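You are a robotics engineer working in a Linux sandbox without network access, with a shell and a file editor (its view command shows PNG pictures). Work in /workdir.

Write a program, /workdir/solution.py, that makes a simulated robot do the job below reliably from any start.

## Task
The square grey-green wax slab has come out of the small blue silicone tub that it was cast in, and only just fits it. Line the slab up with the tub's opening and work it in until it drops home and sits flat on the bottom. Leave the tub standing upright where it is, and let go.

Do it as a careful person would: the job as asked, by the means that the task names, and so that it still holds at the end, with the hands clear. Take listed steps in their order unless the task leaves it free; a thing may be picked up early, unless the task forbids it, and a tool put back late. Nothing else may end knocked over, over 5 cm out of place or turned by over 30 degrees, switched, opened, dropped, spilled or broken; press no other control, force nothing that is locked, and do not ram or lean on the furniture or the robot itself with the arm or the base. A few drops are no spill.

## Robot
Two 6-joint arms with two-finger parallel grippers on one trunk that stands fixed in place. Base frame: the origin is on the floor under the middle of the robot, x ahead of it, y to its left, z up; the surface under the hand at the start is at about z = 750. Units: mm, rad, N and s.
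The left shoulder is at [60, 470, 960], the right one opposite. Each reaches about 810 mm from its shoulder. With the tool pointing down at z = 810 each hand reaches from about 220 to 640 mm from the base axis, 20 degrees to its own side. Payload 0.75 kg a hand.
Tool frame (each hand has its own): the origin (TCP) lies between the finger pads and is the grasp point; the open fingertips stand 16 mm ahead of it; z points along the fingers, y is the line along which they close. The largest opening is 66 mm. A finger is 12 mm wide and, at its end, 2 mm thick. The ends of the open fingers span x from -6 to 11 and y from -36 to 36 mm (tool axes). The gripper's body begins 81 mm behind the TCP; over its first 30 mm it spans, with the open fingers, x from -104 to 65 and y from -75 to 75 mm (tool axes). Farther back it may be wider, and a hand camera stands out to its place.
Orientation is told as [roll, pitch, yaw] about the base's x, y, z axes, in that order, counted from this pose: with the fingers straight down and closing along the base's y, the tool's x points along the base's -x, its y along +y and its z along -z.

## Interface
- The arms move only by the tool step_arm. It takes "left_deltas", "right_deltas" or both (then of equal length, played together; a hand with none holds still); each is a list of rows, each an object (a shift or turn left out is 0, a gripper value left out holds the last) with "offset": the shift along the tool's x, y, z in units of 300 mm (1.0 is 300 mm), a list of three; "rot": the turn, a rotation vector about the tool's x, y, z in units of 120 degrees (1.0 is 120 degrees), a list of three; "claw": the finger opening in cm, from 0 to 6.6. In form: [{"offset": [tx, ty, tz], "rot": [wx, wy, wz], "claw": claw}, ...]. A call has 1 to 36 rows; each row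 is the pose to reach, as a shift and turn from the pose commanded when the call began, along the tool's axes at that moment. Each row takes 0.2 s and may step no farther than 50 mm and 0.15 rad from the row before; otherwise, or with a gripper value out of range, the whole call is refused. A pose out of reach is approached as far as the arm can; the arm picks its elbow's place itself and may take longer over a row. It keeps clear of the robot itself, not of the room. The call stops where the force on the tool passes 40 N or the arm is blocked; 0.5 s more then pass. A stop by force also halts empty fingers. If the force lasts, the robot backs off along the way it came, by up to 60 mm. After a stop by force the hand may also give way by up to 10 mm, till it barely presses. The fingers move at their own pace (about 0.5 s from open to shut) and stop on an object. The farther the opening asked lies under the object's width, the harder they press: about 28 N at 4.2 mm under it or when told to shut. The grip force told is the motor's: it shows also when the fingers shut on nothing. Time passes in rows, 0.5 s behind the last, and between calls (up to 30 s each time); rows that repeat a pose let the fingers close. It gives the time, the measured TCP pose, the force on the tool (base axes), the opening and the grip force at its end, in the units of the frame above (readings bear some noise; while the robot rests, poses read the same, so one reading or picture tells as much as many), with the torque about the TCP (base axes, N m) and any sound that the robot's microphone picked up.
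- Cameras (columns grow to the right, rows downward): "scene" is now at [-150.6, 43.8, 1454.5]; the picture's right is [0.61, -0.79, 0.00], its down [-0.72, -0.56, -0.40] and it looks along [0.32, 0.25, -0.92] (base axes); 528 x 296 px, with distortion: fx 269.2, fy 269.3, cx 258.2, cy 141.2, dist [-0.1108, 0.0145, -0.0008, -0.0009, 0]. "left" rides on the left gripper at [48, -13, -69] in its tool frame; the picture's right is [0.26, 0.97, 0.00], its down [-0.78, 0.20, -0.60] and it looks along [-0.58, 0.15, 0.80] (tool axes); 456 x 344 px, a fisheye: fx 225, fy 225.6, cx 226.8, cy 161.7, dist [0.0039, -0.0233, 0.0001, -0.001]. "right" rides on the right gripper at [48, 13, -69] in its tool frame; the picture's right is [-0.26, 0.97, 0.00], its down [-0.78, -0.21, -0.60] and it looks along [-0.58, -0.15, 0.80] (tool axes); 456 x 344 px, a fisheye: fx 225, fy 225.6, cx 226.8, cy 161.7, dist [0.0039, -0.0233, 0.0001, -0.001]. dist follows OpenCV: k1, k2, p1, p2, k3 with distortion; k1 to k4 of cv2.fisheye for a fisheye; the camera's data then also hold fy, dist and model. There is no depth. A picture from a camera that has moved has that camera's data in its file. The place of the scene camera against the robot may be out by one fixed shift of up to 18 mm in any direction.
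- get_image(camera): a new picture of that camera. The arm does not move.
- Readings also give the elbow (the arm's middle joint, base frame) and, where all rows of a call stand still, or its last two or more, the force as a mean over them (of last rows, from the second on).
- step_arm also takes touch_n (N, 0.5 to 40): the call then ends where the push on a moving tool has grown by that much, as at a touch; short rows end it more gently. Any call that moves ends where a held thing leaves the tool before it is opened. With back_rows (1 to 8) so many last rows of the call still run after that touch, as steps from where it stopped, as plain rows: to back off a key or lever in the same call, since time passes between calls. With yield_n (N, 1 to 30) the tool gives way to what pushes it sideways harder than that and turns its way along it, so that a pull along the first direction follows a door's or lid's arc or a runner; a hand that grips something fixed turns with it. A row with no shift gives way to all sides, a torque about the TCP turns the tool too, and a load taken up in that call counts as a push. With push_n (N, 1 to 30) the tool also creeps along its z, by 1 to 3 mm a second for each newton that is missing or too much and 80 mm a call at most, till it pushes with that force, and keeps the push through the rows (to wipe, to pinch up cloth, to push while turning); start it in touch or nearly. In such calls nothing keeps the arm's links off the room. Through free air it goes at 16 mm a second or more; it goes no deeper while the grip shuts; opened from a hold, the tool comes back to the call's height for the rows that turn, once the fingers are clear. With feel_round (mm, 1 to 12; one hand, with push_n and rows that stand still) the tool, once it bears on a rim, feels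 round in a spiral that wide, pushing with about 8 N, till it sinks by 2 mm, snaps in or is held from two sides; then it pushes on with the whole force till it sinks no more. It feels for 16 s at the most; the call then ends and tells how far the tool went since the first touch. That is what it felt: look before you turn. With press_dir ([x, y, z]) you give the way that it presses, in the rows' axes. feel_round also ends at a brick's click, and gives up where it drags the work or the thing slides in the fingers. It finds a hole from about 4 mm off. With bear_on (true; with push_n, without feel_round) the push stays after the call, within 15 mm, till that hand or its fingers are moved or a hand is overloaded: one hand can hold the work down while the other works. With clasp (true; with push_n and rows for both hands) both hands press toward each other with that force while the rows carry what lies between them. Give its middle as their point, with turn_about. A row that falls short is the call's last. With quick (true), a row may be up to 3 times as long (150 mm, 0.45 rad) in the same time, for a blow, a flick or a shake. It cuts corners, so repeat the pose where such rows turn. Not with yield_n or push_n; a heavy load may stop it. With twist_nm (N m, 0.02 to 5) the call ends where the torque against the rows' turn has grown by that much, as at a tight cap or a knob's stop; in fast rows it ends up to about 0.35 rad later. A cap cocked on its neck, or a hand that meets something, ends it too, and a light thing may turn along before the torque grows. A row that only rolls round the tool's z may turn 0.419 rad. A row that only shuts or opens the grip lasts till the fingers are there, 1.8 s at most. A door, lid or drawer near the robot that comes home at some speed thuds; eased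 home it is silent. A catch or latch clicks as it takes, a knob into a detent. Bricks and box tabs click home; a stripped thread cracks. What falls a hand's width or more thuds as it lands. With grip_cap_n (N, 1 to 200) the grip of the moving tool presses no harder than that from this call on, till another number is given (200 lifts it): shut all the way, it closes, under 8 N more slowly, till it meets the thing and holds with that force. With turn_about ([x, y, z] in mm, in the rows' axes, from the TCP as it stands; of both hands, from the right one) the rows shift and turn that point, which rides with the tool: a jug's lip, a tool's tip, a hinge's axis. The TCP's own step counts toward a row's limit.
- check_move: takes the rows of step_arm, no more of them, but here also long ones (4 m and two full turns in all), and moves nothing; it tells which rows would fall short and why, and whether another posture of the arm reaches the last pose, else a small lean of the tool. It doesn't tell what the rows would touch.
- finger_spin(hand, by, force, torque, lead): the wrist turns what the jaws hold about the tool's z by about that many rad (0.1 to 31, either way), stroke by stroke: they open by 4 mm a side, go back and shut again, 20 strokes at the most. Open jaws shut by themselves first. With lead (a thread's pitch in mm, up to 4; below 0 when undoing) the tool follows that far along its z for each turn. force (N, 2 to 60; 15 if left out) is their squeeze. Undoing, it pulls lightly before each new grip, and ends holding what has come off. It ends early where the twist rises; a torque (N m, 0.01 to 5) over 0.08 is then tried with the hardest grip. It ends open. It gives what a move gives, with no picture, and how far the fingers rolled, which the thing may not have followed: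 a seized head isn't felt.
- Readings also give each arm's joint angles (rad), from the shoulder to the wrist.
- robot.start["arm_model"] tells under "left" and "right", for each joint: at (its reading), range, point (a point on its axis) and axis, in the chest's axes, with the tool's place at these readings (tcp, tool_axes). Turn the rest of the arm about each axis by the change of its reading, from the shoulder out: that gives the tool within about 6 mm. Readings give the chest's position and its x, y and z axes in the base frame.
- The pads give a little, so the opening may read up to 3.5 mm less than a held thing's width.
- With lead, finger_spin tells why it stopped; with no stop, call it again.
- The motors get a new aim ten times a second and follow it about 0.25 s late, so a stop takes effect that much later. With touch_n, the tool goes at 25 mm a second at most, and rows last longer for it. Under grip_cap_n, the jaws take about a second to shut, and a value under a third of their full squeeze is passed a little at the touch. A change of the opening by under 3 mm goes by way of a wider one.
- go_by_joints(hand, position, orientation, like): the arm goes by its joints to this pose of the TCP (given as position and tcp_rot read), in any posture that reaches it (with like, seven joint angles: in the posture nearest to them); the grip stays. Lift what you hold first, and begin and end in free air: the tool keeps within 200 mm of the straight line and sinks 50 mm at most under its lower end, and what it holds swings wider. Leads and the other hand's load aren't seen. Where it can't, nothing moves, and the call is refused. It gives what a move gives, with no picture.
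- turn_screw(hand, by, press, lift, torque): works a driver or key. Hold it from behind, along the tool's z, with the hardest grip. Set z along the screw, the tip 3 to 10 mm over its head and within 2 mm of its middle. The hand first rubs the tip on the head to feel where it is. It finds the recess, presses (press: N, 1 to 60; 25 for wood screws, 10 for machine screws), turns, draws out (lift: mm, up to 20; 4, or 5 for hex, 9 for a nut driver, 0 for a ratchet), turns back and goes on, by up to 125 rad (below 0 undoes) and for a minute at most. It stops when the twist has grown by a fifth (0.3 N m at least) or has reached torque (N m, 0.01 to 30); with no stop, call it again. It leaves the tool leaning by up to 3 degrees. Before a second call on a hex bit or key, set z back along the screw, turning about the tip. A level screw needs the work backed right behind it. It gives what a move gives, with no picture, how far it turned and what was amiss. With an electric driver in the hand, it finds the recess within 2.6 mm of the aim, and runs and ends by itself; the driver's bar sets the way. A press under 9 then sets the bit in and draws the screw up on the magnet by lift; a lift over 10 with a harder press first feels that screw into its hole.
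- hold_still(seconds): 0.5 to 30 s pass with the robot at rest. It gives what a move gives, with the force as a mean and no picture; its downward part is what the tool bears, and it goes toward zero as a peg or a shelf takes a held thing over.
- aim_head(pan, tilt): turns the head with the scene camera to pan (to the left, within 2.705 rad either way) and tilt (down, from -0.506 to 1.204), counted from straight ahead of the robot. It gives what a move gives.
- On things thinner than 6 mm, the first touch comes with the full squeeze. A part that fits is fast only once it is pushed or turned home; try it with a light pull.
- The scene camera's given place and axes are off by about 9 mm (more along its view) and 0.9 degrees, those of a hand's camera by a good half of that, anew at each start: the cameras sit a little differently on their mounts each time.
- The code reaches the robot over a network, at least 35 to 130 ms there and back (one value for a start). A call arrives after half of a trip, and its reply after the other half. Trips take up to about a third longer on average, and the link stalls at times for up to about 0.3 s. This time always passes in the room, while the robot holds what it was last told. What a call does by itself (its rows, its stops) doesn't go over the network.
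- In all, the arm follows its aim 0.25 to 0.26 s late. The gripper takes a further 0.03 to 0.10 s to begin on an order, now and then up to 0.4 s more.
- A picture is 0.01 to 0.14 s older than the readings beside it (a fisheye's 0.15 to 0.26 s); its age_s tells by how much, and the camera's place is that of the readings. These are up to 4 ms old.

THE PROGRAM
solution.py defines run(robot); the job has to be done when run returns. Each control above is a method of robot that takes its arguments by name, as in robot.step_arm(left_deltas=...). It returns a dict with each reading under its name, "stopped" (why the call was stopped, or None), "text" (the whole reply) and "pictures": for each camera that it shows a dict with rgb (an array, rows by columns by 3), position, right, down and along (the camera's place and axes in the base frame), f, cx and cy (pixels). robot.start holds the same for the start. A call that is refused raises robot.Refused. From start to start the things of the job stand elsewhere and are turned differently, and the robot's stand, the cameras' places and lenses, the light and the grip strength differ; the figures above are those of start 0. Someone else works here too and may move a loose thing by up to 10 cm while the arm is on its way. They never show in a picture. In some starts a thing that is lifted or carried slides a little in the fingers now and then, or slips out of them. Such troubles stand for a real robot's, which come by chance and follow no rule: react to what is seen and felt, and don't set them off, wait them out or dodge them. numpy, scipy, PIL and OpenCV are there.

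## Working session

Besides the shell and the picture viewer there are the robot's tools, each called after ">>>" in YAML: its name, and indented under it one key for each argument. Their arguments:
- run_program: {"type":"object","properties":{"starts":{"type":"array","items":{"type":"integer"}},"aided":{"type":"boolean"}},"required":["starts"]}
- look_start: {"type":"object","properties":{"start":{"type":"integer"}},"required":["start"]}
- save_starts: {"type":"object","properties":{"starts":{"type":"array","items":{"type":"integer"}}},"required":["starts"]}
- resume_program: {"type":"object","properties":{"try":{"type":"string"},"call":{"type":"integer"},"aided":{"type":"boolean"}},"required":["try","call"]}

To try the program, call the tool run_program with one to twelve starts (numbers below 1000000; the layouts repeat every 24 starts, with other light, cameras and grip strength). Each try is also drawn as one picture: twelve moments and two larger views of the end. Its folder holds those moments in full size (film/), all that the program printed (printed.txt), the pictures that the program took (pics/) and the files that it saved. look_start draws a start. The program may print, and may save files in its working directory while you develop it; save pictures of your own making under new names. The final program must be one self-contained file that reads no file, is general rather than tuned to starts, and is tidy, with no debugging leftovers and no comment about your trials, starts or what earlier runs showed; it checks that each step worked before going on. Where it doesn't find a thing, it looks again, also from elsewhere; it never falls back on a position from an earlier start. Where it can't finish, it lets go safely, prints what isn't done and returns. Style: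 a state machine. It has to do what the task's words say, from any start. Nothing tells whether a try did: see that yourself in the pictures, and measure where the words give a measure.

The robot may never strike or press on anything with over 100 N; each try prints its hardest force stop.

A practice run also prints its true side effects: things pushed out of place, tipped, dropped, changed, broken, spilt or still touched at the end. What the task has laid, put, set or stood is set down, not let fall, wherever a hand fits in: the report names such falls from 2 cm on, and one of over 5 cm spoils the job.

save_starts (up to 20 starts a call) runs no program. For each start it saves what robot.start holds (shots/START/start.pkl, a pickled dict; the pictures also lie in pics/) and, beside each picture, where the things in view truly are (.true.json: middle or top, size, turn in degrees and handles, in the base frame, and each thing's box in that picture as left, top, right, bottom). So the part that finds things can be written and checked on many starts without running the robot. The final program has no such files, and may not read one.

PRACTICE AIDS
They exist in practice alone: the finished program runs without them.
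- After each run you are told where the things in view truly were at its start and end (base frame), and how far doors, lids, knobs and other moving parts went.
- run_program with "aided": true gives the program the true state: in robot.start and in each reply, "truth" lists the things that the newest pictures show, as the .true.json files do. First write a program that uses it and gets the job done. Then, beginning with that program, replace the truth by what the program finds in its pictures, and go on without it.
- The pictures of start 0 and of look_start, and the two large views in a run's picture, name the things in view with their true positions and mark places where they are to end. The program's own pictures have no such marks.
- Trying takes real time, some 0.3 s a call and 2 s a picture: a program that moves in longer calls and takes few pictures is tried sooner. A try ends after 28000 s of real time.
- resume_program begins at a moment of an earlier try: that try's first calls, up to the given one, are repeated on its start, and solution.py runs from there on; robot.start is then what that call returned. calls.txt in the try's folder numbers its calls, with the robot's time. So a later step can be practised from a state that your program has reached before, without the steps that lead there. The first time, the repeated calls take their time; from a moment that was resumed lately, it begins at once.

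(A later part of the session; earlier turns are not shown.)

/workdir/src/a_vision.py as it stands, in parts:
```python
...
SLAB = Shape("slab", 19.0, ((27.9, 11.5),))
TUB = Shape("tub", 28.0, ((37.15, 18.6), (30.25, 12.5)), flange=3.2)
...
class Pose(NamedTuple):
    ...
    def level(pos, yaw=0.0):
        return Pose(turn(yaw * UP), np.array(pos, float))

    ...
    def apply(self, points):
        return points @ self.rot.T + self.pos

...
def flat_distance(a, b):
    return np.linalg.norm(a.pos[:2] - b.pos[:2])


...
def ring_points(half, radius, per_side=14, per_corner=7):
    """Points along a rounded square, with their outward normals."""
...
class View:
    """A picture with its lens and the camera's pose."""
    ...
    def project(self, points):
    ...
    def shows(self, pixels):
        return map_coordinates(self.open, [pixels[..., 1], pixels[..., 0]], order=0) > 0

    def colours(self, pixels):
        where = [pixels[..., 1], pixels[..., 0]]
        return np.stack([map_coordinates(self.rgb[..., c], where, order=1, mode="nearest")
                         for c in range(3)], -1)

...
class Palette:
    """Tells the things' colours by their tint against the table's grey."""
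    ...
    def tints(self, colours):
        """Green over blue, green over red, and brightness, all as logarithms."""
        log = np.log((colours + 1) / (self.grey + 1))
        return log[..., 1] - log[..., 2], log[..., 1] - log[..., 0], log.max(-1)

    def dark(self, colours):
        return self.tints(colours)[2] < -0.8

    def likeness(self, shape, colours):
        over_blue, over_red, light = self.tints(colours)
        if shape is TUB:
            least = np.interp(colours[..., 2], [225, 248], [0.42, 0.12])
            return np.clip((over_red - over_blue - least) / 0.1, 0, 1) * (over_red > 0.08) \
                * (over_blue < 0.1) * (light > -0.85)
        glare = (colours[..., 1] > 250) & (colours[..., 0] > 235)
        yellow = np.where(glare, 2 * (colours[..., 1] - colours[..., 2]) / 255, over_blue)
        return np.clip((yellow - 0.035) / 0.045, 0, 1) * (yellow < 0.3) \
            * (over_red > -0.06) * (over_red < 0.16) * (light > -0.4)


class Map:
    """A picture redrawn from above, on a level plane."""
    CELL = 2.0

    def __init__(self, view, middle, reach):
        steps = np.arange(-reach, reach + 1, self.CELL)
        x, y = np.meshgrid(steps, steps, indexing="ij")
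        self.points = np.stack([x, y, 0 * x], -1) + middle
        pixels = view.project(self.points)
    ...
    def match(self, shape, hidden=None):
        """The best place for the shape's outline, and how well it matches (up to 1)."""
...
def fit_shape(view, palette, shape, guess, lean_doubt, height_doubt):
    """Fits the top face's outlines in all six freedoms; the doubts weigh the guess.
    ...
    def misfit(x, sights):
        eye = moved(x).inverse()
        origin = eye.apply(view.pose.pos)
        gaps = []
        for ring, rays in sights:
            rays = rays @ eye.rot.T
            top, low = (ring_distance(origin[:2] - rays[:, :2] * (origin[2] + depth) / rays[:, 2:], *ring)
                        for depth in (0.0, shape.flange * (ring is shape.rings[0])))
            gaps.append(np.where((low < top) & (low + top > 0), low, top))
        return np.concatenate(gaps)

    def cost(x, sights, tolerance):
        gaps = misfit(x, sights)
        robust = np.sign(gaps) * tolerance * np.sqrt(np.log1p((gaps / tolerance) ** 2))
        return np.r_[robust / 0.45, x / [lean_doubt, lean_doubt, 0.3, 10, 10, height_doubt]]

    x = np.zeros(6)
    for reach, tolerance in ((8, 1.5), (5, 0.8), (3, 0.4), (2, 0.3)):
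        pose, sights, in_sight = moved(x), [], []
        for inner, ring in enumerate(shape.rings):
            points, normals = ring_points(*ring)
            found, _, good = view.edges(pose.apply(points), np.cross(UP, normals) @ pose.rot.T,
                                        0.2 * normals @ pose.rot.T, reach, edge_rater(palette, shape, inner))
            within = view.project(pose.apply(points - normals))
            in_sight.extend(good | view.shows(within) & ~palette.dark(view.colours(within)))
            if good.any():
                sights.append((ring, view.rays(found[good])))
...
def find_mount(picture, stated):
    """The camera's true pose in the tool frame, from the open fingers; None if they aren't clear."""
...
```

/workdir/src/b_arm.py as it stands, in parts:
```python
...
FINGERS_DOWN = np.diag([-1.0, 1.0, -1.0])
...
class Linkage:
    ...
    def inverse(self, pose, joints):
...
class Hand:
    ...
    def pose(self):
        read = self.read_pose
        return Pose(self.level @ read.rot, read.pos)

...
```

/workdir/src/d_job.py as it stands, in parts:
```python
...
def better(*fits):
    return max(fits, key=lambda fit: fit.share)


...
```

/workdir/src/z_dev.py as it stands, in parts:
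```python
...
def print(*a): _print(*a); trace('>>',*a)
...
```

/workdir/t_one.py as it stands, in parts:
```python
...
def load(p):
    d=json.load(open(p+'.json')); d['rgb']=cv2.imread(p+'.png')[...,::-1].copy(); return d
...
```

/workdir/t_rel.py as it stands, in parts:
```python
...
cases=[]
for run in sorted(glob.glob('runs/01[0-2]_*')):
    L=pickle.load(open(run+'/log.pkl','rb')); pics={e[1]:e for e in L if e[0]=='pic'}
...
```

```bash
cd /workdir; cat ov.py; ls shots | wc -l; ls shots | tr '\n' ' '; ls shots/0 shots/0/pics; cat shots/0/pics/000_right.true.json | head -30; cat t_vis.py | head -40
```

```text
import sys,pickle,cv2,numpy as np
exec(open('src/a_vision.py').read())
np.set_printoptions(suppress=True,linewidth=200,precision=2)
def load(run):
    L=pickle.load(open(run+'/log.pkl','rb'))
    pics={e[1]:e for e in L if e[0]=='pic'}
    fits=[e for e in L if e[0]=='fit']
    return pics,fits
def draw(view,items,crop=(100,0,360,220),sc=4):
    im=cv2.resize(view.rgb.astype(np.uint8)[...,::-1],None,fx=sc,fy=sc,interpolation=cv2.INTER_CUBIC)
    for px,col,r in items:
        for p in px: cv2.circle(im,(int((p[0]+.5)*sc*16),int((p[1]+.5)*sc*16)),int(r*16),col,-1,cv2.LINE_AA,4)
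    x0,y0,x1,y1=crop
    return im[y0*sc:y1*sc,x0*sc:x1*sc].copy()
def outline(view,shape,pose):
    return np.concatenate([view.project(pose.apply(ring_points(*r,30,15)[0])) for r in shape.rings])
if __name__=='__main__':
    pics,fits=load(sys.argv[1]); ims=[]
    for n in map(int,sys.argv[2:]):
        items=[]
        seen=set()
        for f in fits:
            if f[1]!=n or f[2] in seen: continue
            seen.add(f[2])
            view=View(pics[n][3],Pose(*f[3])); shape=SLAB if f[2]=='slab' else TUB
            pal=Palette(np.zeros((1,3))); pal.grey=f[9]
            pose=Pose(*f[7])
            items.append((outline(view,shape,Pose(*f[4])),(255,255,255),.8))
            items.append((outline(view,shape,pose),(0,255,255),1))
            for inner,ring in enumerate(shape.rings):
                pts,nr=ring_points(*ring)
                found,_,good=view.edges(pose.apply(pts),np.cross(UP,nr)@pose.rot.T,.2*nr@pose.rot.T,5,edge_rater(pal,shape,inner))
                items.append((found[good],(0,0,255),2))
            print(n,f[2],f[8],pal.grey)
        im=draw(view,items,sc=3); cv2.putText(im,str(n),(5,20),0,.7,(0,255,255),2); ims.append(im)
    while len(ims)%2: ims.append(0*ims[0])
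    cv2.imwrite('m.png',np.vstack([np.hstack(ims[i:i+2]) for i in range(0,len(ims),2)]))
24
0 1 10 11 12 13 14 15 16 17 18 19 2 20 21 22 23 3 4 5 6 7 8 9 shots/0:
pics
start.pkl

shots/0/pics:
000_left.json
000_left.png
000_left.true.json
000_right.json
000_right.png
000_right.true.json
000_scene.json
000_scene.png
000_scene.true.json
{"time_s": 0.0, "things": [{"name": "grey-green wax slab", "centre": [252.0, 229.0, 759.0], "size": [56.0, 56.0, 19.0], "yaw": 100.0, "tilt": 0, "foot_top_z": [750.0, 769.0], "box": [361, -33, 434, 50]}, {"name": "blue tub", "top": [361.0, 18.0, 754.0], "size": [48.0, 48.0], "yaw": 80.0}, {"name": "blue silicone tub", "centre": [361.0, 18.0, 764.0], "size": [66.0, 66.0, 28.0], "yaw": 80.0, "tilt": 0, "foot_top_z": [750.0, 778.0], "box": [229, 90, 299, 154]}, {"name": "seven-cup succulent mould", "centre": [511.0, -13.0, 836.0], "size": [116.0, 106.0, 24.0], "yaw": -80.0, "tilt": 0, "foot_top_z": [824.0, 848.0], "box": [228, 214, 313, 275]}, {"name": "brown mailer box", "centre": [502.0, 450.0, 763.0], "size": [125.0, 76.0, 26.0], "yaw": -88.0, "tilt": 0, "foot_top_z": [750.0, 776.0], "box": [447, 115, 472, 145]}, {"name": "round candle glass", "centre": [510.0, 310.0, 773.0], "size": [52.0, 52.0, 45.0], "yaw": -90.0, "tilt": 0, "foot_top_z": [750.0, 795.0]}, {"name": "tabbed wick", "centre": [550.0, 365.0, 785.0], "size": [15.0, 15.0, 70.0], "yaw": -90.0, "tilt": 0, "foot_top_z": [750.0, 820.0]}, {"name": "tabbed wick", "centre": [582.0, 377.0, 785.0], "size": [15.0, 15.0, 70.0], "yaw": -90.0, "tilt": 0, "foot_top_z": [750.0, 820.0]}, {"name": "tool case lid", "centre": [573.0, -25.0, 815.0], "handles": [[573.0, -83.0, 814.0]], "moves": "turns", "axis": [-1.0, 0.0, 0.0], "pivot": [573.0, 33.0, 807.0], "now": -0.0, "shut_open": [0.0, 100.0],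 "box": [216, 204, 308, 289]}, {"name": "tabbed wick", "centre": [614.0, 389.0, 785.0], "size": [15.0, 15.0, 70.0], "yaw": -90.0, "tilt": 0, "foot_top_z": [750.0, 820.0]}, {"name": "white tool case", "centre": [573.0, -25.0, 778.0], "size": [112.0, 215.0, 56.0], "yaw": -90.0, "tilt": 0, "foot_top_z": [750.0, 806.0], "box": [218, 178, 297, 225]}, {"name": "round candle glass", "centre": [600.0, 315.0, 773.0], "size": [52.0, 52.0, 45.0], "yaw": -90.0, "tilt": 0, "foot_top_z": [750.0, 795.0]}, {"name": "rubber stamp", "centre": [610.0, 450.0, 789.0], "size": [62.0, 32.0, 78.0], "yaw": -85.0, "tilt": 0, "foot_top_z": [750.0, 828.0], "handles": [[610.0, 450.0, 811.0]]}, {"name": "ink pad", "centre": [550.0, 595.0, 758.0], "size": [110.0, 144.0, 16.0], "yaw": -90.0, "tilt": 0, "foot_top_z": [750.0, 766.0]}, {"name": "pink heart mould", "centre": [534.0, -191.0, 756.0], "size": [189.0, 110.0, 12.0], "yaw": -87.0, "tilt": 0, "foot_top_z": [750.0, 761.0], "box": [127, 199, 219, 257]}, {"name": "kitchen scale", "centre": [575.0, 175.0, 759.0], "size": [170.0, 220.0, 18.0], "yaw": -90.0, "tilt": 0, "foot_top_z": [750.0, 768.0], "box": [324, 221, 394, 252]}]}import pickle,json,sys,time
exec(open('src/a_vision.py').read())
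np.set_printoptions(linewidth=200,suppress=True,precision=1)
DOWN=np.diag([-1.,1,-1])
for s in range(24):
    d=pickle.load(open(f'shots/{s}/start.pkl','rb')); T={}
    for c in d['pictures']:
        for t in json.load(open(f'shots/{s}/pics/000_{c}.true.json'))['things']: T.setdefault(t['name'],t)
    o=[]
    for sh,n in((SLAB,'grey-green wax slab'),(TUB,'blue silicone tub')):
        v=View(d['pictures']['scene']); t0=time.time(); m=Map(v,np.array([400,0,750+sh.height]),400); sc,p,k=m.match(sh); dt=time.time()-t0
        m.shown&=np.linalg.norm(m.points-p.pos,axis=-1)>50; sc2,p2,_=m.match(sh)
        o.append(f"{sh.name} {sc:.2f} k{k} {(p.pos-T[n]['centre'])[:2]} yaw{np.degrees(wrap_quarter(p.yaw-np.radians(T[n]['yaw']))):.0f} | 2nd {sc2:.2f} {p2.pos[:2]}")
    for h in('left','right'):
        tool=Pose(Rotation.from_euler('xyz',d[h+'_tcp_rot']).as_matrix()@DOWN,np.array(d[h+'_position'])); st=tool.inverse()@View(d['pictures'][h]).pose
        mt=find_mount(d['pictures'][h],st); o.append(str(None if mt is None else mt.pos-st.pos))
    print(s,*o,'mould',T.get('seven-cup succulent mould',{}).get('centre',[0])[0],round(dt,2))
```

>>> save_starts:
  starts: [5000,5001,5002,5003,5004,5005,5006,5007,5008,5009,5010,5011,5012,5013,5014,5015,5016,5017,5018,5019]

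```text
shots/5000: start.pkl, pics/000_scene.true.json, pics/000_right.true.json, pics/000_left.true.json
shots/5001: start.pkl, pics/000_scene.true.json, pics/000_right.true.json, pics/000_left.true.json
shots/5002: start.pkl, pics/000_scene.true.json, pics/000_right.true.json, pics/000_left.true.json
shots/5003: start.pkl, pics/000_scene.true.json, pics/000_right.true.json, pics/000_left.true.json
shots/5004: start.pkl, pics/000_scene.true.json, pics/000_right.true.json, pics/000_left.true.json
shots/5005: start.pkl, pics/000_scene.true.json, pics/000_right.true.json, pics/000_left.true.json
shots/5006: start.pkl, pics/000_scene.true.json, pics/000_right.true.json, pics/000_left.true.json
shots/5007: start.pkl, pics/000_scene.true.json, pics/000_right.true.json, pics/000_left.true.json
shots/5008: start.pkl, pics/000_scene.true.json, pics/000_right.true.json, pics/000_left.true.json
shots/5009: start.pkl, pics/000_scene.true.json, pics/000_right.true.json, pics/000_left.true.json
shots/5010: start.pkl, pics/000_scene.true.json, pics/000_right.true.json, pics/000_left.true.json
shots/5011: start.pkl, pics/000_scene.true.json, pics/000_right.true.json, pics/000_left.true.json
shots/5012: start.pkl, pics/000_scene.true.json, pics/000_right.true.json, pics/000_left.true.json
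shots/5013: start.pkl, pics/000_scene.true.json, pics/000_right.true.json, pics/000_left.true.json
shots/5014: start.pkl, pics/000_scene.true.json, pics/000_right.true.json, pics/000_left.true.json
shots/5015: start.pkl, pics/000_scene.true.json, pics/000_right.true.json, pics/000_left.true.json
shots/5016: start.pkl, pics/000_scene.true.json, pics/000_right.true.json, pics/000_left.true.json
shots/5017: start.pkl, pics/000_scene.true.json, pics/000_right.true.json, pics/000_left.true.json
shots/5018: start.pkl, pics/000_scene.true.json, pics/000_right.true.json, pics/000_left.true.json
shots/5019: start.pkl, pics/000_scene.true.json, pics/000_right.true.json, pics/000_left.true.json
```

>>> save_starts:
  starts: [5020,5021,5022,5023,5024,5025,5026,5027,5028,5029,5030,5031,5032,5033,5034,5035,5036,5037,5038,5039]

```text
shots/5020: start.pkl, pics/000_scene.true.json, pics/000_right.true.json, pics/000_left.true.json
shots/5021: start.pkl, pics/000_scene.true.json, pics/000_right.true.json, pics/000_left.true.json
shots/5022: start.pkl, pics/000_scene.true.json, pics/000_right.true.json, pics/000_left.true.json
shots/5023: start.pkl, pics/000_scene.true.json, pics/000_right.true.json, pics/000_left.true.json
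shots/5024: start.pkl, pics/000_scene.true.json, pics/000_right.true.json, pics/000_left.true.json
shots/5025: start.pkl, pics/000_scene.true.json, pics/000_right.true.json, pics/000_left.true.json
shots/5026: start.pkl, pics/000_scene.true.json, pics/000_right.true.json, pics/000_left.true.json
shots/5027: start.pkl, pics/000_scene.true.json, pics/000_right.true.json, pics/000_left.true.json
shots/5028: start.pkl, pics/000_scene.true.json, pics/000_right.true.json, pics/000_left.true.json
shots/5029: start.pkl, pics/000_scene.true.json, pics/000_right.true.json, pics/000_left.true.json
shots/5030: start.pkl, pics/000_scene.true.json, pics/000_right.true.json, pics/000_left.true.json
shots/5031: start.pkl, pics/000_scene.true.json, pics/000_right.true.json, pics/000_left.true.json
shots/5032: start.pkl, pics/000_scene.true.json, pics/000_right.true.json, pics/000_left.true.json
shots/5033: start.pkl, pics/000_scene.true.json, pics/000_right.true.json, pics/000_left.true.json
shots/5034: start.pkl, pics/000_scene.true.json, pics/000_right.true.json, pics/000_left.true.json
shots/5035: start.pkl, pics/000_scene.true.json, pics/000_right.true.json, pics/000_left.true.json
shots/5036: start.pkl, pics/000_scene.true.json, pics/000_right.true.json, pics/000_left.true.json
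shots/5037: start.pkl, pics/000_scene.true.json, pics/000_right.true.json, pics/000_left.true.json
shots/5038: start.pkl, pics/000_scene.true.json, pics/000_right.true.json, pics/000_left.true.json
shots/5039: start.pkl, pics/000_scene.true.json, pics/000_right.true.json, pics/000_left.true.json
```

>>> save_starts:
  starts: [5040,5041,5042,5043,5044,5045,5046,5047,5048,5049,5050,5051,5052,5053,5054,5055,5056,5057,5058,5059]

```text
shots/5040: start.pkl, pics/000_scene.true.json, pics/000_right.true.json, pics/000_left.true.json
shots/5041: start.pkl, pics/000_scene.true.json, pics/000_right.true.json, pics/000_left.true.json
shots/5042: start.pkl, pics/000_scene.true.json, pics/000_right.true.json, pics/000_left.true.json
shots/5043: start.pkl, pics/000_scene.true.json, pics/000_right.true.json, pics/000_left.true.json
shots/5044: start.pkl, pics/000_scene.true.json, pics/000_right.true.json, pics/000_left.true.json
shots/5045: start.pkl, pics/000_scene.true.json, pics/000_right.true.json, pics/000_left.true.json
shots/5046: start.pkl, pics/000_scene.true.json, pics/000_right.true.json, pics/000_left.true.json
shots/5047: start.pkl, pics/000_scene.true.json, pics/000_right.true.json, pics/000_left.true.json
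shots/5048: start.pkl, pics/000_scene.true.json, pics/000_right.true.json, pics/000_left.true.json
shots/5049: start.pkl, pics/000_scene.true.json, pics/000_right.true.json, pics/000_left.true.json
shots/5050: start.pkl, pics/000_scene.true.json, pics/000_right.true.json, pics/000_left.true.json
shots/5051: start.pkl, pics/000_scene.true.json, pics/000_right.true.json, pics/000_left.true.json
shots/5052: start.pkl, pics/000_scene.true.json, pics/000_right.true.json, pics/000_left.true.json
shots/5053: start.pkl, pics/000_scene.true.json, pics/000_right.true.json, pics/000_left.true.json
shots/5054: start.pkl, pics/000_scene.true.json, pics/000_right.true.json, pics/000_left.true.json
shots/5055: start.pkl, pics/000_scene.true.json, pics/000_right.true.json, pics/000_left.true.json
shots/5056: start.pkl, pics/000_scene.true.json, pics/000_right.true.json, pics/000_left.true.json
shots/5057: start.pkl, pics/000_scene.true.json, pics/000_right.true.json, pics/000_left.true.json
shots/5058: start.pkl, pics/000_scene.true.json, pics/000_right.true.json, pics/000_left.true.json
shots/5059: start.pkl, pics/000_scene.true.json, pics/000_right.true.json, pics/000_left.true.json
```

>>> save_starts:
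  starts: [5060,5061,5062,5063,5064,5065,5066,5067,5068,5069,5070,5071,5072,5073,5074,5075,5076,5077,5078,5079]

```text
shots/5060: start.pkl, pics/000_scene.true.json, pics/000_right.true.json, pics/000_left.true.json
shots/5061: start.pkl, pics/000_scene.true.json, pics/000_right.true.json, pics/000_left.true.json
shots/5062: start.pkl, pics/000_scene.true.json, pics/000_right.true.json, pics/000_left.true.json
shots/5063: start.pkl, pics/000_scene.true.json, pics/000_right.true.json, pics/000_left.true.json
shots/5064: start.pkl, pics/000_scene.true.json, pics/000_right.true.json, pics/000_left.true.json
shots/5065: start.pkl, pics/000_scene.true.json, pics/000_right.true.json, pics/000_left.true.json
shots/5066: start.pkl, pics/000_scene.true.json, pics/000_right.true.json, pics/000_left.true.json
shots/5067: start.pkl, pics/000_scene.true.json, pics/000_right.true.json, pics/000_left.true.json
shots/5068: start.pkl, pics/000_scene.true.json, pics/000_right.true.json, pics/000_left.true.json
shots/5069: start.pkl, pics/000_scene.true.json, pics/000_right.true.json, pics/000_left.true.json
shots/5070: start.pkl, pics/000_scene.true.json, pics/000_right.true.json, pics/000_left.true.json
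shots/5071: start.pkl, pics/000_scene.true.json, pics/000_right.true.json, pics/000_left.true.json
shots/5072: start.pkl, pics/000_scene.true.json, pics/000_right.true.json, pics/000_left.true.json
shots/5073: start.pkl, pics/000_scene.true.json, pics/000_right.true.json, pics/000_left.true.json
shots/5074: start.pkl, pics/000_scene.true.json, pics/000_right.true.json, pics/000_left.true.json
shots/5075: start.pkl, pics/000_scene.true.json, pics/000_right.true.json, pics/000_left.true.json
shots/5076: start.pkl, pics/000_scene.true.json, pics/000_right.true.json, pics/000_left.true.json
shots/5077: start.pkl, pics/000_scene.true.json, pics/000_right.true.json, pics/000_left.true.json
shots/5078: start.pkl, pics/000_scene.true.json, pics/000_right.true.json, pics/000_left.true.json
shots/5079: start.pkl, pics/000_scene.true.json, pics/000_right.true.json, pics/000_left.true.json
```

>>> save_starts:
  starts: [5080,5081,5082,5083,5084,5085,5086,5087,5088,5089,5090,5091,5092,5093,5094,5095,5096,5097,5098,5099]

```text
shots/5080: start.pkl, pics/000_scene.true.json, pics/000_right.true.json, pics/000_left.true.json
shots/5081: start.pkl, pics/000_scene.true.json, pics/000_right.true.json, pics/000_left.true.json
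shots/5082: start.pkl, pics/000_scene.true.json, pics/000_right.true.json, pics/000_left.true.json
shots/5083: start.pkl, pics/000_scene.true.json, pics/000_right.true.json, pics/000_left.true.json
shots/5084: start.pkl, pics/000_scene.true.json, pics/000_right.true.json, pics/000_left.true.json
shots/5085: start.pkl, pics/000_scene.true.json, pics/000_right.true.json, pics/000_left.true.json
shots/5086: start.pkl, pics/000_scene.true.json, pics/000_right.true.json, pics/000_left.true.json
shots/5087: start.pkl, pics/000_scene.true.json, pics/000_right.true.json, pics/000_left.true.json
shots/5088: start.pkl, pics/000_scene.true.json, pics/000_right.true.json, pics/000_left.true.json
shots/5089: start.pkl, pics/000_scene.true.json, pics/000_right.true.json, pics/000_left.true.json
shots/5090: start.pkl, pics/000_scene.true.json, pics/000_right.true.json, pics/000_left.true.json
shots/5091: start.pkl, pics/000_scene.true.json, pics/000_right.true.json, pics/000_left.true.json
shots/5092: start.pkl, pics/000_scene.true.json, pics/000_right.true.json, pics/000_left.true.json
shots/5093: start.pkl, pics/000_scene.true.json, pics/000_right.true.json, pics/000_left.true.json
shots/5094: start.pkl, pics/000_scene.true.json, pics/000_right.true.json, pics/000_left.true.json
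shots/5095: start.pkl, pics/000_scene.true.json, pics/000_right.true.json, pics/000_left.true.json
shots/5096: start.pkl, pics/000_scene.true.json, pics/000_right.true.json, pics/000_left.true.json
shots/5097: start.pkl, pics/000_scene.true.json, pics/000_right.true.json, pics/000_left.true.json
shots/5098: start.pkl, pics/000_scene.true.json, pics/000_right.true.json, pics/000_left.true.json
shots/5099: start.pkl, pics/000_scene.true.json, pics/000_right.true.json, pics/000_left.true.json
```

>>> save_starts:
  starts: [5100,5101,5102,5103,5104,5105,5106,5107,5108,5109,5110,5111,5112,5113,5114,5115,5116,5117,5118,5119]

```text
shots/5100: start.pkl, pics/000_scene.true.json, pics/000_right.true.json, pics/000_left.true.json
shots/5101: start.pkl, pics/000_scene.true.json, pics/000_right.true.json, pics/000_left.true.json
shots/5102: start.pkl, pics/000_scene.true.json, pics/000_right.true.json, pics/000_left.true.json
shots/5103: start.pkl, pics/000_scene.true.json, pics/000_right.true.json, pics/000_left.true.json
shots/5104: start.pkl, pics/000_scene.true.json, pics/000_right.true.json, pics/000_left.true.json
shots/5105: start.pkl, pics/000_scene.true.json, pics/000_right.true.json, pics/000_left.true.json
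shots/5106: start.pkl, pics/000_scene.true.json, pics/000_right.true.json, pics/000_left.true.json
shots/5107: start.pkl, pics/000_scene.true.json, pics/000_right.true.json, pics/000_left.true.json
shots/5108: start.pkl, pics/000_scene.true.json, pics/000_right.true.json, pics/000_left.true.json
shots/5109: start.pkl, pics/000_scene.true.json, pics/000_right.true.json, pics/000_left.true.json
shots/5110: start.pkl, pics/000_scene.true.json, pics/000_right.true.json, pics/000_left.true.json
shots/5111: start.pkl, pics/000_scene.true.json, pics/000_right.true.json, pics/000_left.true.json
shots/5112: start.pkl, pics/000_scene.true.json, pics/000_right.true.json, pics/000_left.true.json
shots/5113: start.pkl, pics/000_scene.true.json, pics/000_right.true.json, pics/000_left.true.json
shots/5114: start.pkl, pics/000_scene.true.json, pics/000_right.true.json, pics/000_left.true.json
shots/5115: start.pkl, pics/000_scene.true.json, pics/000_right.true.json, pics/000_left.true.json
shots/5116: start.pkl, pics/000_scene.true.json, pics/000_right.true.json, pics/000_left.true.json
shots/5117: start.pkl, pics/000_scene.true.json, pics/000_right.true.json, pics/000_left.true.json
shots/5118: start.pkl, pics/000_scene.true.json, pics/000_right.true.json, pics/000_left.true.json
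shots/5119: start.pkl, pics/000_scene.true.json, pics/000_right.true.json, pics/000_left.true.json
```

>>> save_starts:
  starts: [5120,5121,5122,5123,5124,5125,5126,5127,5128,5129,5130,5131,5132,5133,5134,5135,5136,5137,5138,5139]

```text
shots/5120: start.pkl, pics/000_scene.true.json, pics/000_right.true.json, pics/000_left.true.json
shots/5121: start.pkl, pics/000_scene.true.json, pics/000_right.true.json, pics/000_left.true.json
shots/5122: start.pkl, pics/000_scene.true.json, pics/000_right.true.json, pics/000_left.true.json
shots/5123: start.pkl, pics/000_scene.true.json, pics/000_right.true.json, pics/000_left.true.json
shots/5124: start.pkl, pics/000_scene.true.json, pics/000_right.true.json, pics/000_left.true.json
shots/5125: start.pkl, pics/000_scene.true.json, pics/000_right.true.json, pics/000_left.true.json
shots/5126: start.pkl, pics/000_scene.true.json, pics/000_right.true.json, pics/000_left.true.json
shots/5127: start.pkl, pics/000_scene.true.json, pics/000_right.true.json, pics/000_left.true.json
shots/5128: start.pkl, pics/000_scene.true.json, pics/000_right.true.json, pics/000_left.true.json
shots/5129: start.pkl, pics/000_scene.true.json, pics/000_right.true.json, pics/000_left.true.json
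shots/5130: start.pkl, pics/000_scene.true.json, pics/000_right.true.json, pics/000_left.true.json
shots/5131: start.pkl, pics/000_scene.true.json, pics/000_right.true.json, pics/000_left.true.json
shots/5132: start.pkl, pics/000_scene.true.json, pics/000_right.true.json, pics/000_left.true.json
shots/5133: start.pkl, pics/000_scene.true.json, pics/000_right.true.json, pics/000_left.true.json
shots/5134: start.pkl, pics/000_scene.true.json, pics/000_right.true.json, pics/000_left.true.json
shots/5135: start.pkl, pics/000_scene.true.json, pics/000_right.true.json, pics/000_left.true.json
shots/5136: start.pkl, pics/000_scene.true.json, pics/000_right.true.json, pics/000_left.true.json
shots/5137: start.pkl, pics/000_scene.true.json, pics/000_right.true.json, pics/000_left.true.json
shots/5138: start.pkl, pics/000_scene.true.json, pics/000_right.true.json, pics/000_left.true.json
shots/5139: start.pkl, pics/000_scene.true.json, pics/000_right.true.json, pics/000_left.true.json
```

```bash
cd /workdir; cat > t_shots.py <<'EOF'
import pickle,json,sys,os
from multiprocessing import Pool
os.environ['OMP_NUM_THREADS']='1'
for f in 'a_vision b_arm c_plan d_job'.split(): exec(open(f'src/{f}.py').read())
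cv2.setNumThreads(1)
np.set_printoptions(linewidth=200,suppress=True,precision=2)
NAMES={'slab':'grey-green wax slab','tub':'blue silicone tub'}
def one(s):
    d=pickle.load(open(f'shots/{s}/start.pkl','rb')); out=[]
    for c in d['pictures']:
        T={t['name']:t for t in json.load(open(f'shots/{s}/pics/000_{c}.true.json'))['things']}
        v=View(d['pictures'][c])
        if c!='scene':
            tool=Pose(Rotation.from_euler('xyz',d[c+'_tcp_rot']).as_matrix()@FINGERS_DOWN,np.array(d[c+'_position'])); st=tool.inverse()@v.pose
            mt=find_mount(d['pictures'][c],st); out.append((s,c,'mount',float(mt is not None),None,None))
            if mt is not None: v.pose=tool@mt
        for sh in (SLAB,TUB):
            t=T.get(NAMES[sh.name])
            if not t or 'box' not in t: continue
            true=Pose.level([*t['centre'][:2],750+sh.height],np.radians(t['yaw']))
            if c=='scene':
                m=Map(v,np.array([400,0,750+sh.height]),400); sc,p,k=m.match(sh,hidden=SLAB if sh is TUB else None)
                out.append((s,c,sh.name,sc,tuple(p),m.palette.grey,flat_distance(p,true),t['box']))
            else:
                l,tp,r,b=t['box']; corners=np.array([[l,tp],[r,tp],[l,b],[r,b]],float)
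                if not v.shows(corners).all(): continue
                m=Map(v,true.pos,150)
                patch=v.rgb[tp:b,l:r]
                if m.palette.dark(patch).mean()>0.12: continue
                sc,p,k=m.match(sh,hidden=SLAB if sh is TUB else None); eye=v.pose.pos
                p=Pose(p.rot,eye+(p.pos-eye)/k); f=fit_shape(v,m.palette,sh,p,0.08,8.)
                if f.share<0.88: f=better(f,fit_shape(v,m.palette,sh,true,0.08,12.))
                out.append((s,c,sh.name,f.share,tuple(f.pose),m.palette.grey,flat_distance(f.pose,true),t['box'],tuple(v.pose),sc))
    return out
if __name__=='__main__':
    S=sorted(map(int,os.listdir('shots')))
    with Pool(2) as p: R=sum(p.map(one,S),[])
    pickle.dump(R,open(sys.argv[1],'wb'))
    print('mount missing',[(r[0],r[1]) for r in R if r[2]=='mount' and not r[3]])
    for scene in (True,False):
        for n in ('slab','tub'):
            A=sorted([r for r in R if (r[1]=='scene')==scene and r[2]==n],key=lambda r:r[3])
            print('scene' if scene else 'hand',n,len(A),np.percentile([r[3] for r in A],[0,2,5,10,50]),' '.join(f'{r[0]}{r[1][0]}:{r[3]:.2f}/{r[6]:.0f}' for r in A[:12]))
EOF
time python3 t_shots.py sh0.pkl
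```

```text
mount missing []
scene slab 164 [0.69 0.79 0.81 0.83 0.86] 5009s:0.69/12 5105s:0.70/44 5081s:0.79/27 5129s:0.79/43 17s:0.79/11 5037s:0.80/28 5133s:0.80/24 5085s:0.81/16 5084s:0.81/7 5139s:0.81/14 5061s:0.81/14 5103s:0.82/32
scene tub 164 [0.73 0.77 0.78 0.81 0.86] 5122s:0.73/44 5083s:0.76/51 4s:0.77/8 5020s:0.77/28 5003s:0.77/35 5116s:0.78/27 5098s:0.78/19 5068s:0.78/21 5069s:0.78/12 5057s:0.78/4 5092s:0.79/10 1s:0.79/12
hand slab 188 [0.49 0.66 0.76 0.85 1.  ] 5031r:0.49/26 5053r:0.54/27 5009l:0.61/6 5111l:0.65/14 5063l:0.67/17 5111r:0.67/12 5094r:0.69/4 5043l:0.75/19 5086l:0.75/13 5018r:0.76/31 5129l:0.76/5 5104r:0.79/31
hand tub 154 [0.07 0.36 0.38 0.44 0.75] 5090r:0.07/28 5109r:0.33/10 2r:0.35/29 5031r:0.36/23 5136r:0.36/12 5018r:0.38/29 5079r:0.38/10 5094r:0.38/9 1r:0.39/18 5063l:0.40/30 15r:0.41/18 5008r:0.42/14
real	3m58.632s
user	7m4.488s
sys	0m14.926s
```

```bash
cd /workdir; cat > t_show.py <<'EOF'
from t_shots import *
R=pickle.load(open(sys.argv[1],'rb')); name=sys.argv[2]; scene=len(sys.argv)>3 and sys.argv[3]=='scene'
A=sorted([r for r in R if (r[1]=='scene')==scene and r[2]==name],key=lambda r:r[3])[:16]
ims=[]
for r in A:
    d=pickle.load(open(f'shots/{r[0]}/start.pkl','rb')); v=View(d['pictures'][r[1]],None if scene else Pose(*r[8])); sh=SLAB if name=='slab' else TUB
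    pal=Palette(np.zeros((1,3))); pal.grey=r[5]
    l,t,rr,b=r[7]; cx,cy=(l+rr)//2,(t+b)//2; h=int(max(rr-l,b-t)*0.8)+4; k=160/(2*h)
    M=np.array([[k,0,-(cx-h)*k],[0,k,-(cy-h)*k]])
    a=cv2.warpAffine(v.rgb[...,::-1].astype(np.uint8),M,(160,160),flags=cv2.INTER_CUBIC)
    like=cv2.warpAffine((pal.likeness(sh,v.rgb)*200).astype(np.uint8),M,(160,160)); like=np.dstack([like]*3)
    for ring in sh.rings:
        for p in v.project(Pose(*r[4]).apply(ring_points(*ring,8,4)[0])): cv2.circle(like,tuple((M@[*p,1]).round().astype(int)),1,(0,0,255),-1)
    cv2.putText(a,f'{r[0]}{r[1][0]} {r[3]:.2f} {np.linalg.norm(v.pose.pos-r[4][1]):.0f}',(2,12),0,.42,(0,0,255),1)
    ims.append(np.hstack([a,like]))
cv2.imwrite('m.png',np.vstack([np.hstack(ims[i:i+4]) for i in range(0,16,4)]))
EOF
python3 t_show.py sh0.pkl tub; cp m.png m1.png; python3 t_show.py sh0.pkl slab; cp m.png m2.png
```

```text
(no output)
```

View /workdir/m1.png

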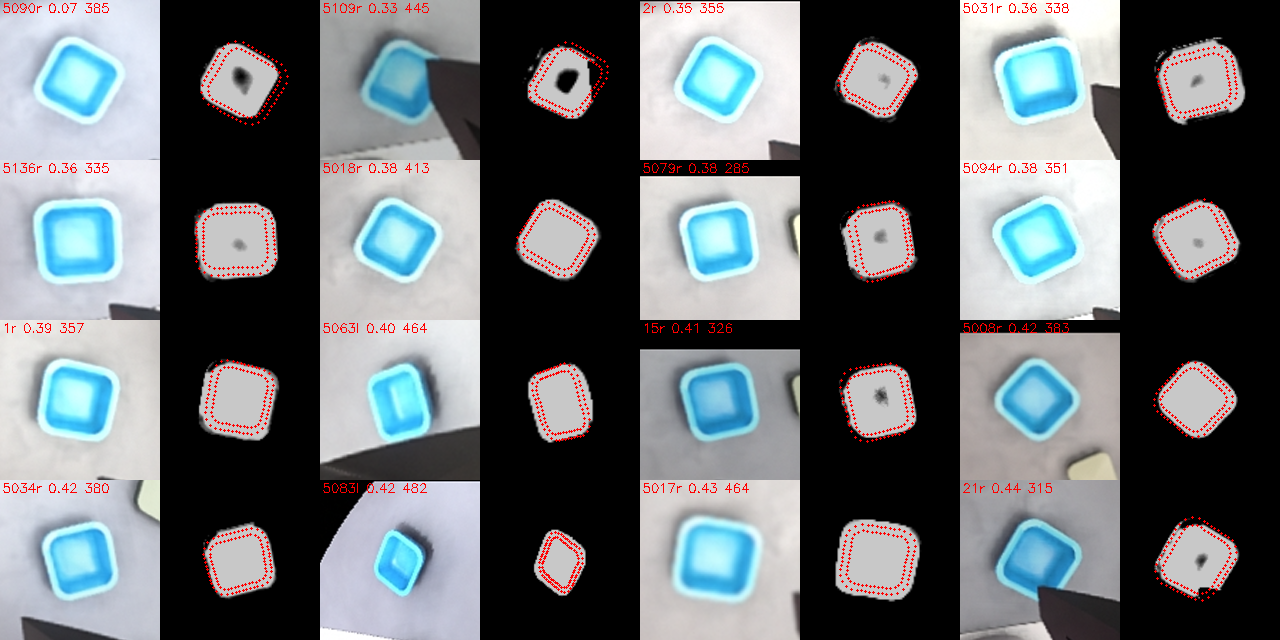

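View /workdir/m2.png

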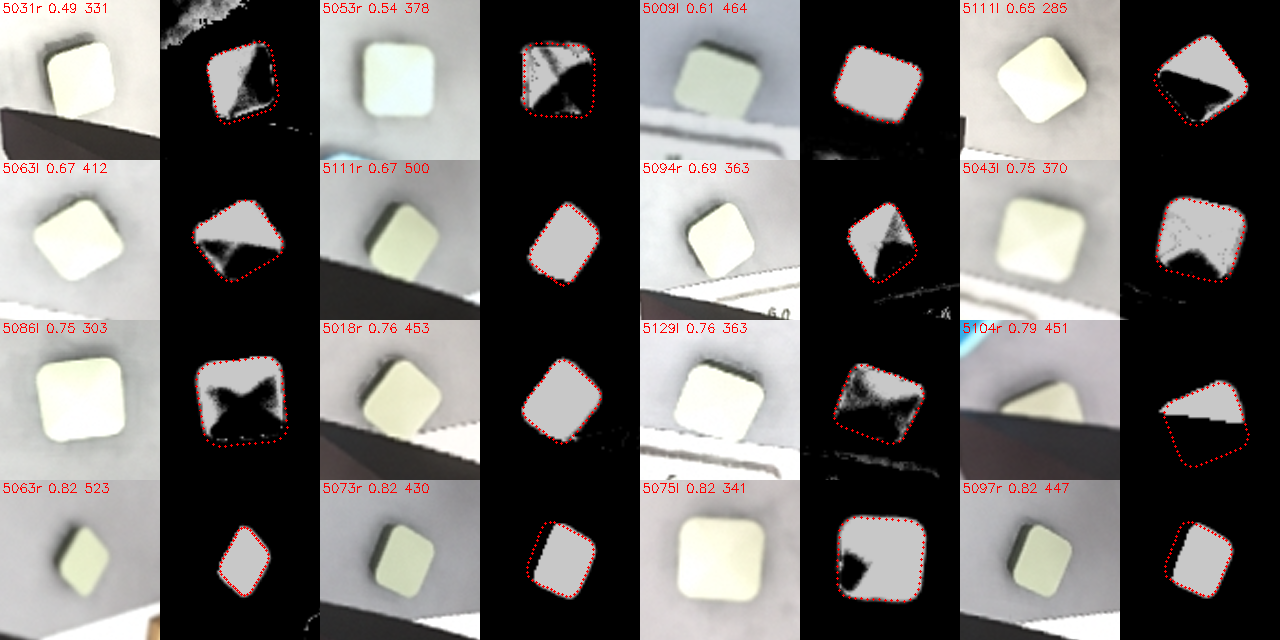

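```bash
cd /workdir; cat > t_col.py <<'EOF'
from t_shots import *
import glob
R=pickle.load(open('sh0.pkl','rb')); D={k:[] for k in ('rim','by_tub','slab','by_slab')}
def add(v,pal,name,pose,tag):
    if name=='tub': sets=(('rim',(33.7,15.5),0),('by_tub',(44,24),0))
    else: sets=(('slab',(22,8),0),('slab',(12,4),0),('by_slab',(38,20),0))
    for k,ring,z in sets:
        px=v.project(pose.apply(ring_points(*ring,4,2)[0])); c=v.colours(px); ok=v.shows(px)&~pal.dark(c)
        D[k].append(np.c_[c,np.array(pal.tints(c)).T,np.tile(pal.grey,(len(c),1)),np.full(len(c),tag)][ok])
for r in R:
    if r[1]=='scene' or r[2]=='mount' or r[3]<0.3: continue
    d=pickle.load(open(f'shots/{r[0]}/start.pkl','rb')); v=View(d['pictures'][r[1]],Pose(*r[8])); pal=Palette(np.zeros((1,3))); pal.grey=r[5]
    add(v,pal,r[2],Pose(*r[4]),0)
for run in glob.glob('runs/01[0-2]_*'):
    L=pickle.load(open(run+'/log.pkl','rb')); pics={e[1]:e for e in L if e[0]=='pic'}
    for n in pics:
        fs=[f for f in L if f[0]=='fit' and f[1]==n]
        if len({f[2] for f in fs})!=1: continue
        f=max(fs,key=lambda f:f[8])
        if f[8]<0.7: continue
        pal=Palette(np.zeros((1,3))); pal.grey=f[9]; add(View(pics[n][3],Pose(*f[3])),pal,f[2],Pose(*f[7]),1)
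D={k:np.concatenate(v) for k,v in D.items()}; pickle.dump(D,open('col.pkl','wb'))
def panel(fx,fy,xr,yr,keys,title):
    im=np.full((420,440,3),255,np.uint8)
    X=lambda x:((np.asarray(x)-xr[0])/(xr[1]-xr[0])*440).astype(int); Y=lambda y:(420-(np.asarray(y)-yr[0])/(yr[1]-yr[0])*420).astype(int)
    for g in np.arange(-1,1.5,0.1):
        cv2.line(im,(int(X(g)),0),(int(X(g)),420),(225,)*3 if abs(g)>.01 else (0,0,0)); cv2.line(im,(0,int(Y(g))),(440,int(Y(g))),(225,)*3 if abs(g)>.01 else (0,0,0))
    for k,col in keys:
        A=D[k]; x,y=X(fx(A)),Y(fy(A)); ok=(x>=0)&(x<439)&(y>=0)&(y<419)
        for dx in(0,1): im[y[ok],x[ok]+dx]=col
    cv2.putText(im,title,(3,12),0,.42,(0,0,0)); return im
K=[('by_tub',(120,120,120)),('by_slab',(60,60,60)),('slab',(0,170,0)),('rim',(255,60,0))]
cv2.imwrite('m.png',np.hstack([panel(lambda A:A[:,4],lambda A:A[:,5],(-.15,.8),(-.6,.5),K,'x over_red  y light'),
 panel(lambda A:A[:,4],lambda A:A[:,3],(-.15,.8),(-.3,.35),K,'x over_red y over_blue'),
 panel(lambda A:A[:,3],lambda A:A[:,5],(-.15,.3),(-.6,.5),K[:3],'x over_blue y light')]))
EOF
python3 t_col.py
```

```text
(no output)
```

View /workdir/m.png

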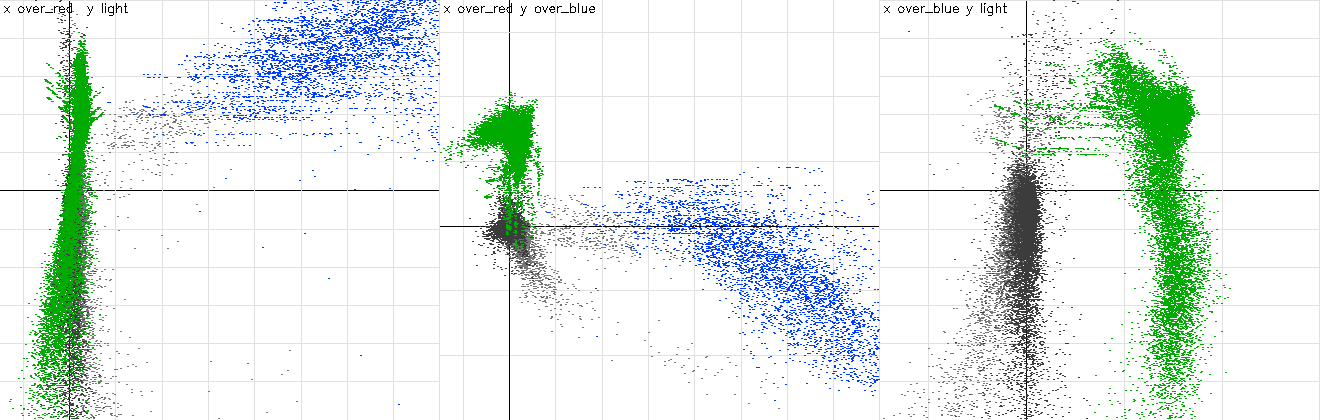

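```bash
cd /workdir; cat t_rel.py; python3 - <<'EOF'
s=open('src/a_vision.py').read()
old=s[s.index("    def likeness(self, shape, colours):"):s.index("class Map:")]
new='''    def likeness(self, shape, colours):
        """From 0 to 1. Bright light pales the tub's rim, and may bleach the slab so that it is left in doubt."""
        over_blue, over_red, light = self.tints(colours)
        if shape is TUB:
            least = np.interp(light, [-0.05, 0.08], [0.42, 0.08])
            return np.clip((over_red - np.minimum(over_blue, 0) - least) / 0.1, 0, 1) \\
                * (over_red > 0.08) * (over_blue < 0.5 * over_red) * (light > -0.85)
        glare = (colours[..., 1] > 250) & (colours[..., 0] > 235)
        yellow = np.where(glare, 2 * (colours[..., 1] - colours[..., 2]) / 255, over_blue)
        waxen = np.clip((yellow - 0.035) / 0.045, 0, 1) * (yellow < 0.3) * (over_red > -0.06) * (light > -0.4)
        bleached = np.clip((light - 0.05) / 0.04, 0, 1) * (colours.min(-1) > 205)
        return np.maximum(waxen, 0.45 * bleached) * (over_red < 0.12)


'''
s=s.replace(old,new)
s=s.replace('''    x = np.zeros(6)
    for reach, tolerance in ((8, 1.5)''','''    x = np.zeros(6)
    coarseness = max(1.0, np.linalg.norm(view.pose.pos - guess.pos) / 160)
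    for reach, tolerance in ((8, 1.5)''')
s=s.replace("        return np.concatenate(gaps)\n","        return np.concatenate(gaps) / coarseness\n")
open('src/a_vision.py','w').write(s)
EOF
python3 t_shots.py sh1.pkl
```

```text
import sys,pickle,glob,numpy as np
from multiprocessing import Pool
def trace(*a): pass
for f in 'a_vision b_arm c_plan d_job'.split(): exec(open(f'src/{f}.py').read())
np.set_printoptions(suppress=True,linewidth=200,precision=2)
cases=[]
for run in sorted(glob.glob('runs/01[0-2]_*')):
    L=pickle.load(open(run+'/log.pkl','rb')); pics={e[1]:e for e in L if e[0]=='pic'}
    for n,p in pics.items():
        T={t['name']:t for t in p[4]}
        if 'grey-green wax slab' not in T or 'blue silicone tub' not in T: continue
        s,t=(np.array(T[k]['centre']) for k in('grey-green wax slab','blue silicone tub'))
        fs=[e for e in L if e[0]=='fit' and e[1]==n and e[2]=='slab']; ft=[e for e in L if e[0]=='fit' and e[1]==n and e[2]=='tub']
        if fs and ft and s[2]>770 and np.linalg.norm((s-t)[:2])<30 and T['blue silicone tub']['tilt']==0:
            cases.append((run[5:],n,p[3],max(fs,key=lambda e:e[8]),ft[0],s-t+[0,0,9.5-14]))
cases=cases[::int(sys.argv[1])]
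_fit=fit_shape; S=[]
def fit_shape(*a):
    r=_fit(*a); S.append(r.share); return r
def one(a):
    global TUB
    (run,n,pic,fs,ft,rel),fl=a
    TUB=TUB._replace(flange=fl); S.clear()
    v=View(pic,Pose(*ft[3])); slab=Pose(*fs[7]); v.cover(slab.apply(slab_body()))
    t=sight(v,TUB,Pose(*ft[4]),ft[5],ft[6])
    return np.r_[(slab.pos-t.pos-rel) if t else [9,9,9],max(S),S[0]]
for fl in map(float,sys.argv[2:]):
    with Pool(2) as P: R=np.array(P.map(one,[(c,fl) for c in cases]))
    e=R[:,:3]-[0,0,np.median(R[:,2])]
    print(fl,len(R),'share mean/min/p10',R[:,3].mean().round(3),R[:,3].min().round(2),np.percentile(R[:,3],10).round(2),'zmed',np.median(R[:,2]).round(2),'xy rms',np.sqrt((e[:,:2]**2).sum(1).mean()).round(2),'z rms',e[:,2].std().round(2))
    for i in np.argsort(-np.linalg.norm(e,axis=1))[:4]: print('   ',cases[i][:2],R[i])
mount missing []
scene slab 164 [0.67 0.78 0.79 0.81 0.86] 5009s:0.67/12 5105s:0.70/44 5133s:0.78/24 2s:0.78/9 5066s:0.78/19 5085s:0.78/16 5139s:0.79/14 5081s:0.79/27 5061s:0.79/14 5129s:0.79/43 17s:0.79/11 5037s:0.80/28
scene tub 164 [0.77 0.78 0.79 0.82 0.87] 5020s:0.77/30 5116s:0.77/31 5044s:0.78/8 5068s:0.78/25 4s:0.78/6 5s:0.79/25 5122s:0.79/47 5081s:0.79/17 17s:0.79/5 5057s:0.79/1 5129s:0.79/34 5003s:0.80/39
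hand slab 188 [0.65 0.83 0.87 0.9  1.  ] 5009l:0.65/6 5013r:0.78/9 5111r:0.80/17 5104r:0.82/33 5129l:0.83/5 5117r:0.85/8 5018r:0.86/31 5021r:0.87/7 5031r:0.87/18 5081r:0.87/24 5115r:0.87/17 20r:0.88/34
hand tub 154 [0.1  0.45 0.54 0.74 1.  ] 5090r:0.10/8 5094r:0.43/8 1r:0.44/18 22r:0.45/15 2r:0.48/31 8r:0.48/20 5031r:0.48/26 5136r:0.50/11 5079r:0.57/8 5034r:0.60/27 5018r:0.63/26 13r:0.64/17
```

```bash
cd /workdir; python3 t_show.py sh1.pkl tub; cp m.png m1.png; python3 t_show.py sh1.pkl slab scene; python3 -c "
import cv2,numpy as np
cv2.imwrite('m1.png',np.vstack([cv2.imread('m1.png')[:480],cv2.imread('m.png')[:160]]))"
```

```text
(no output)
```

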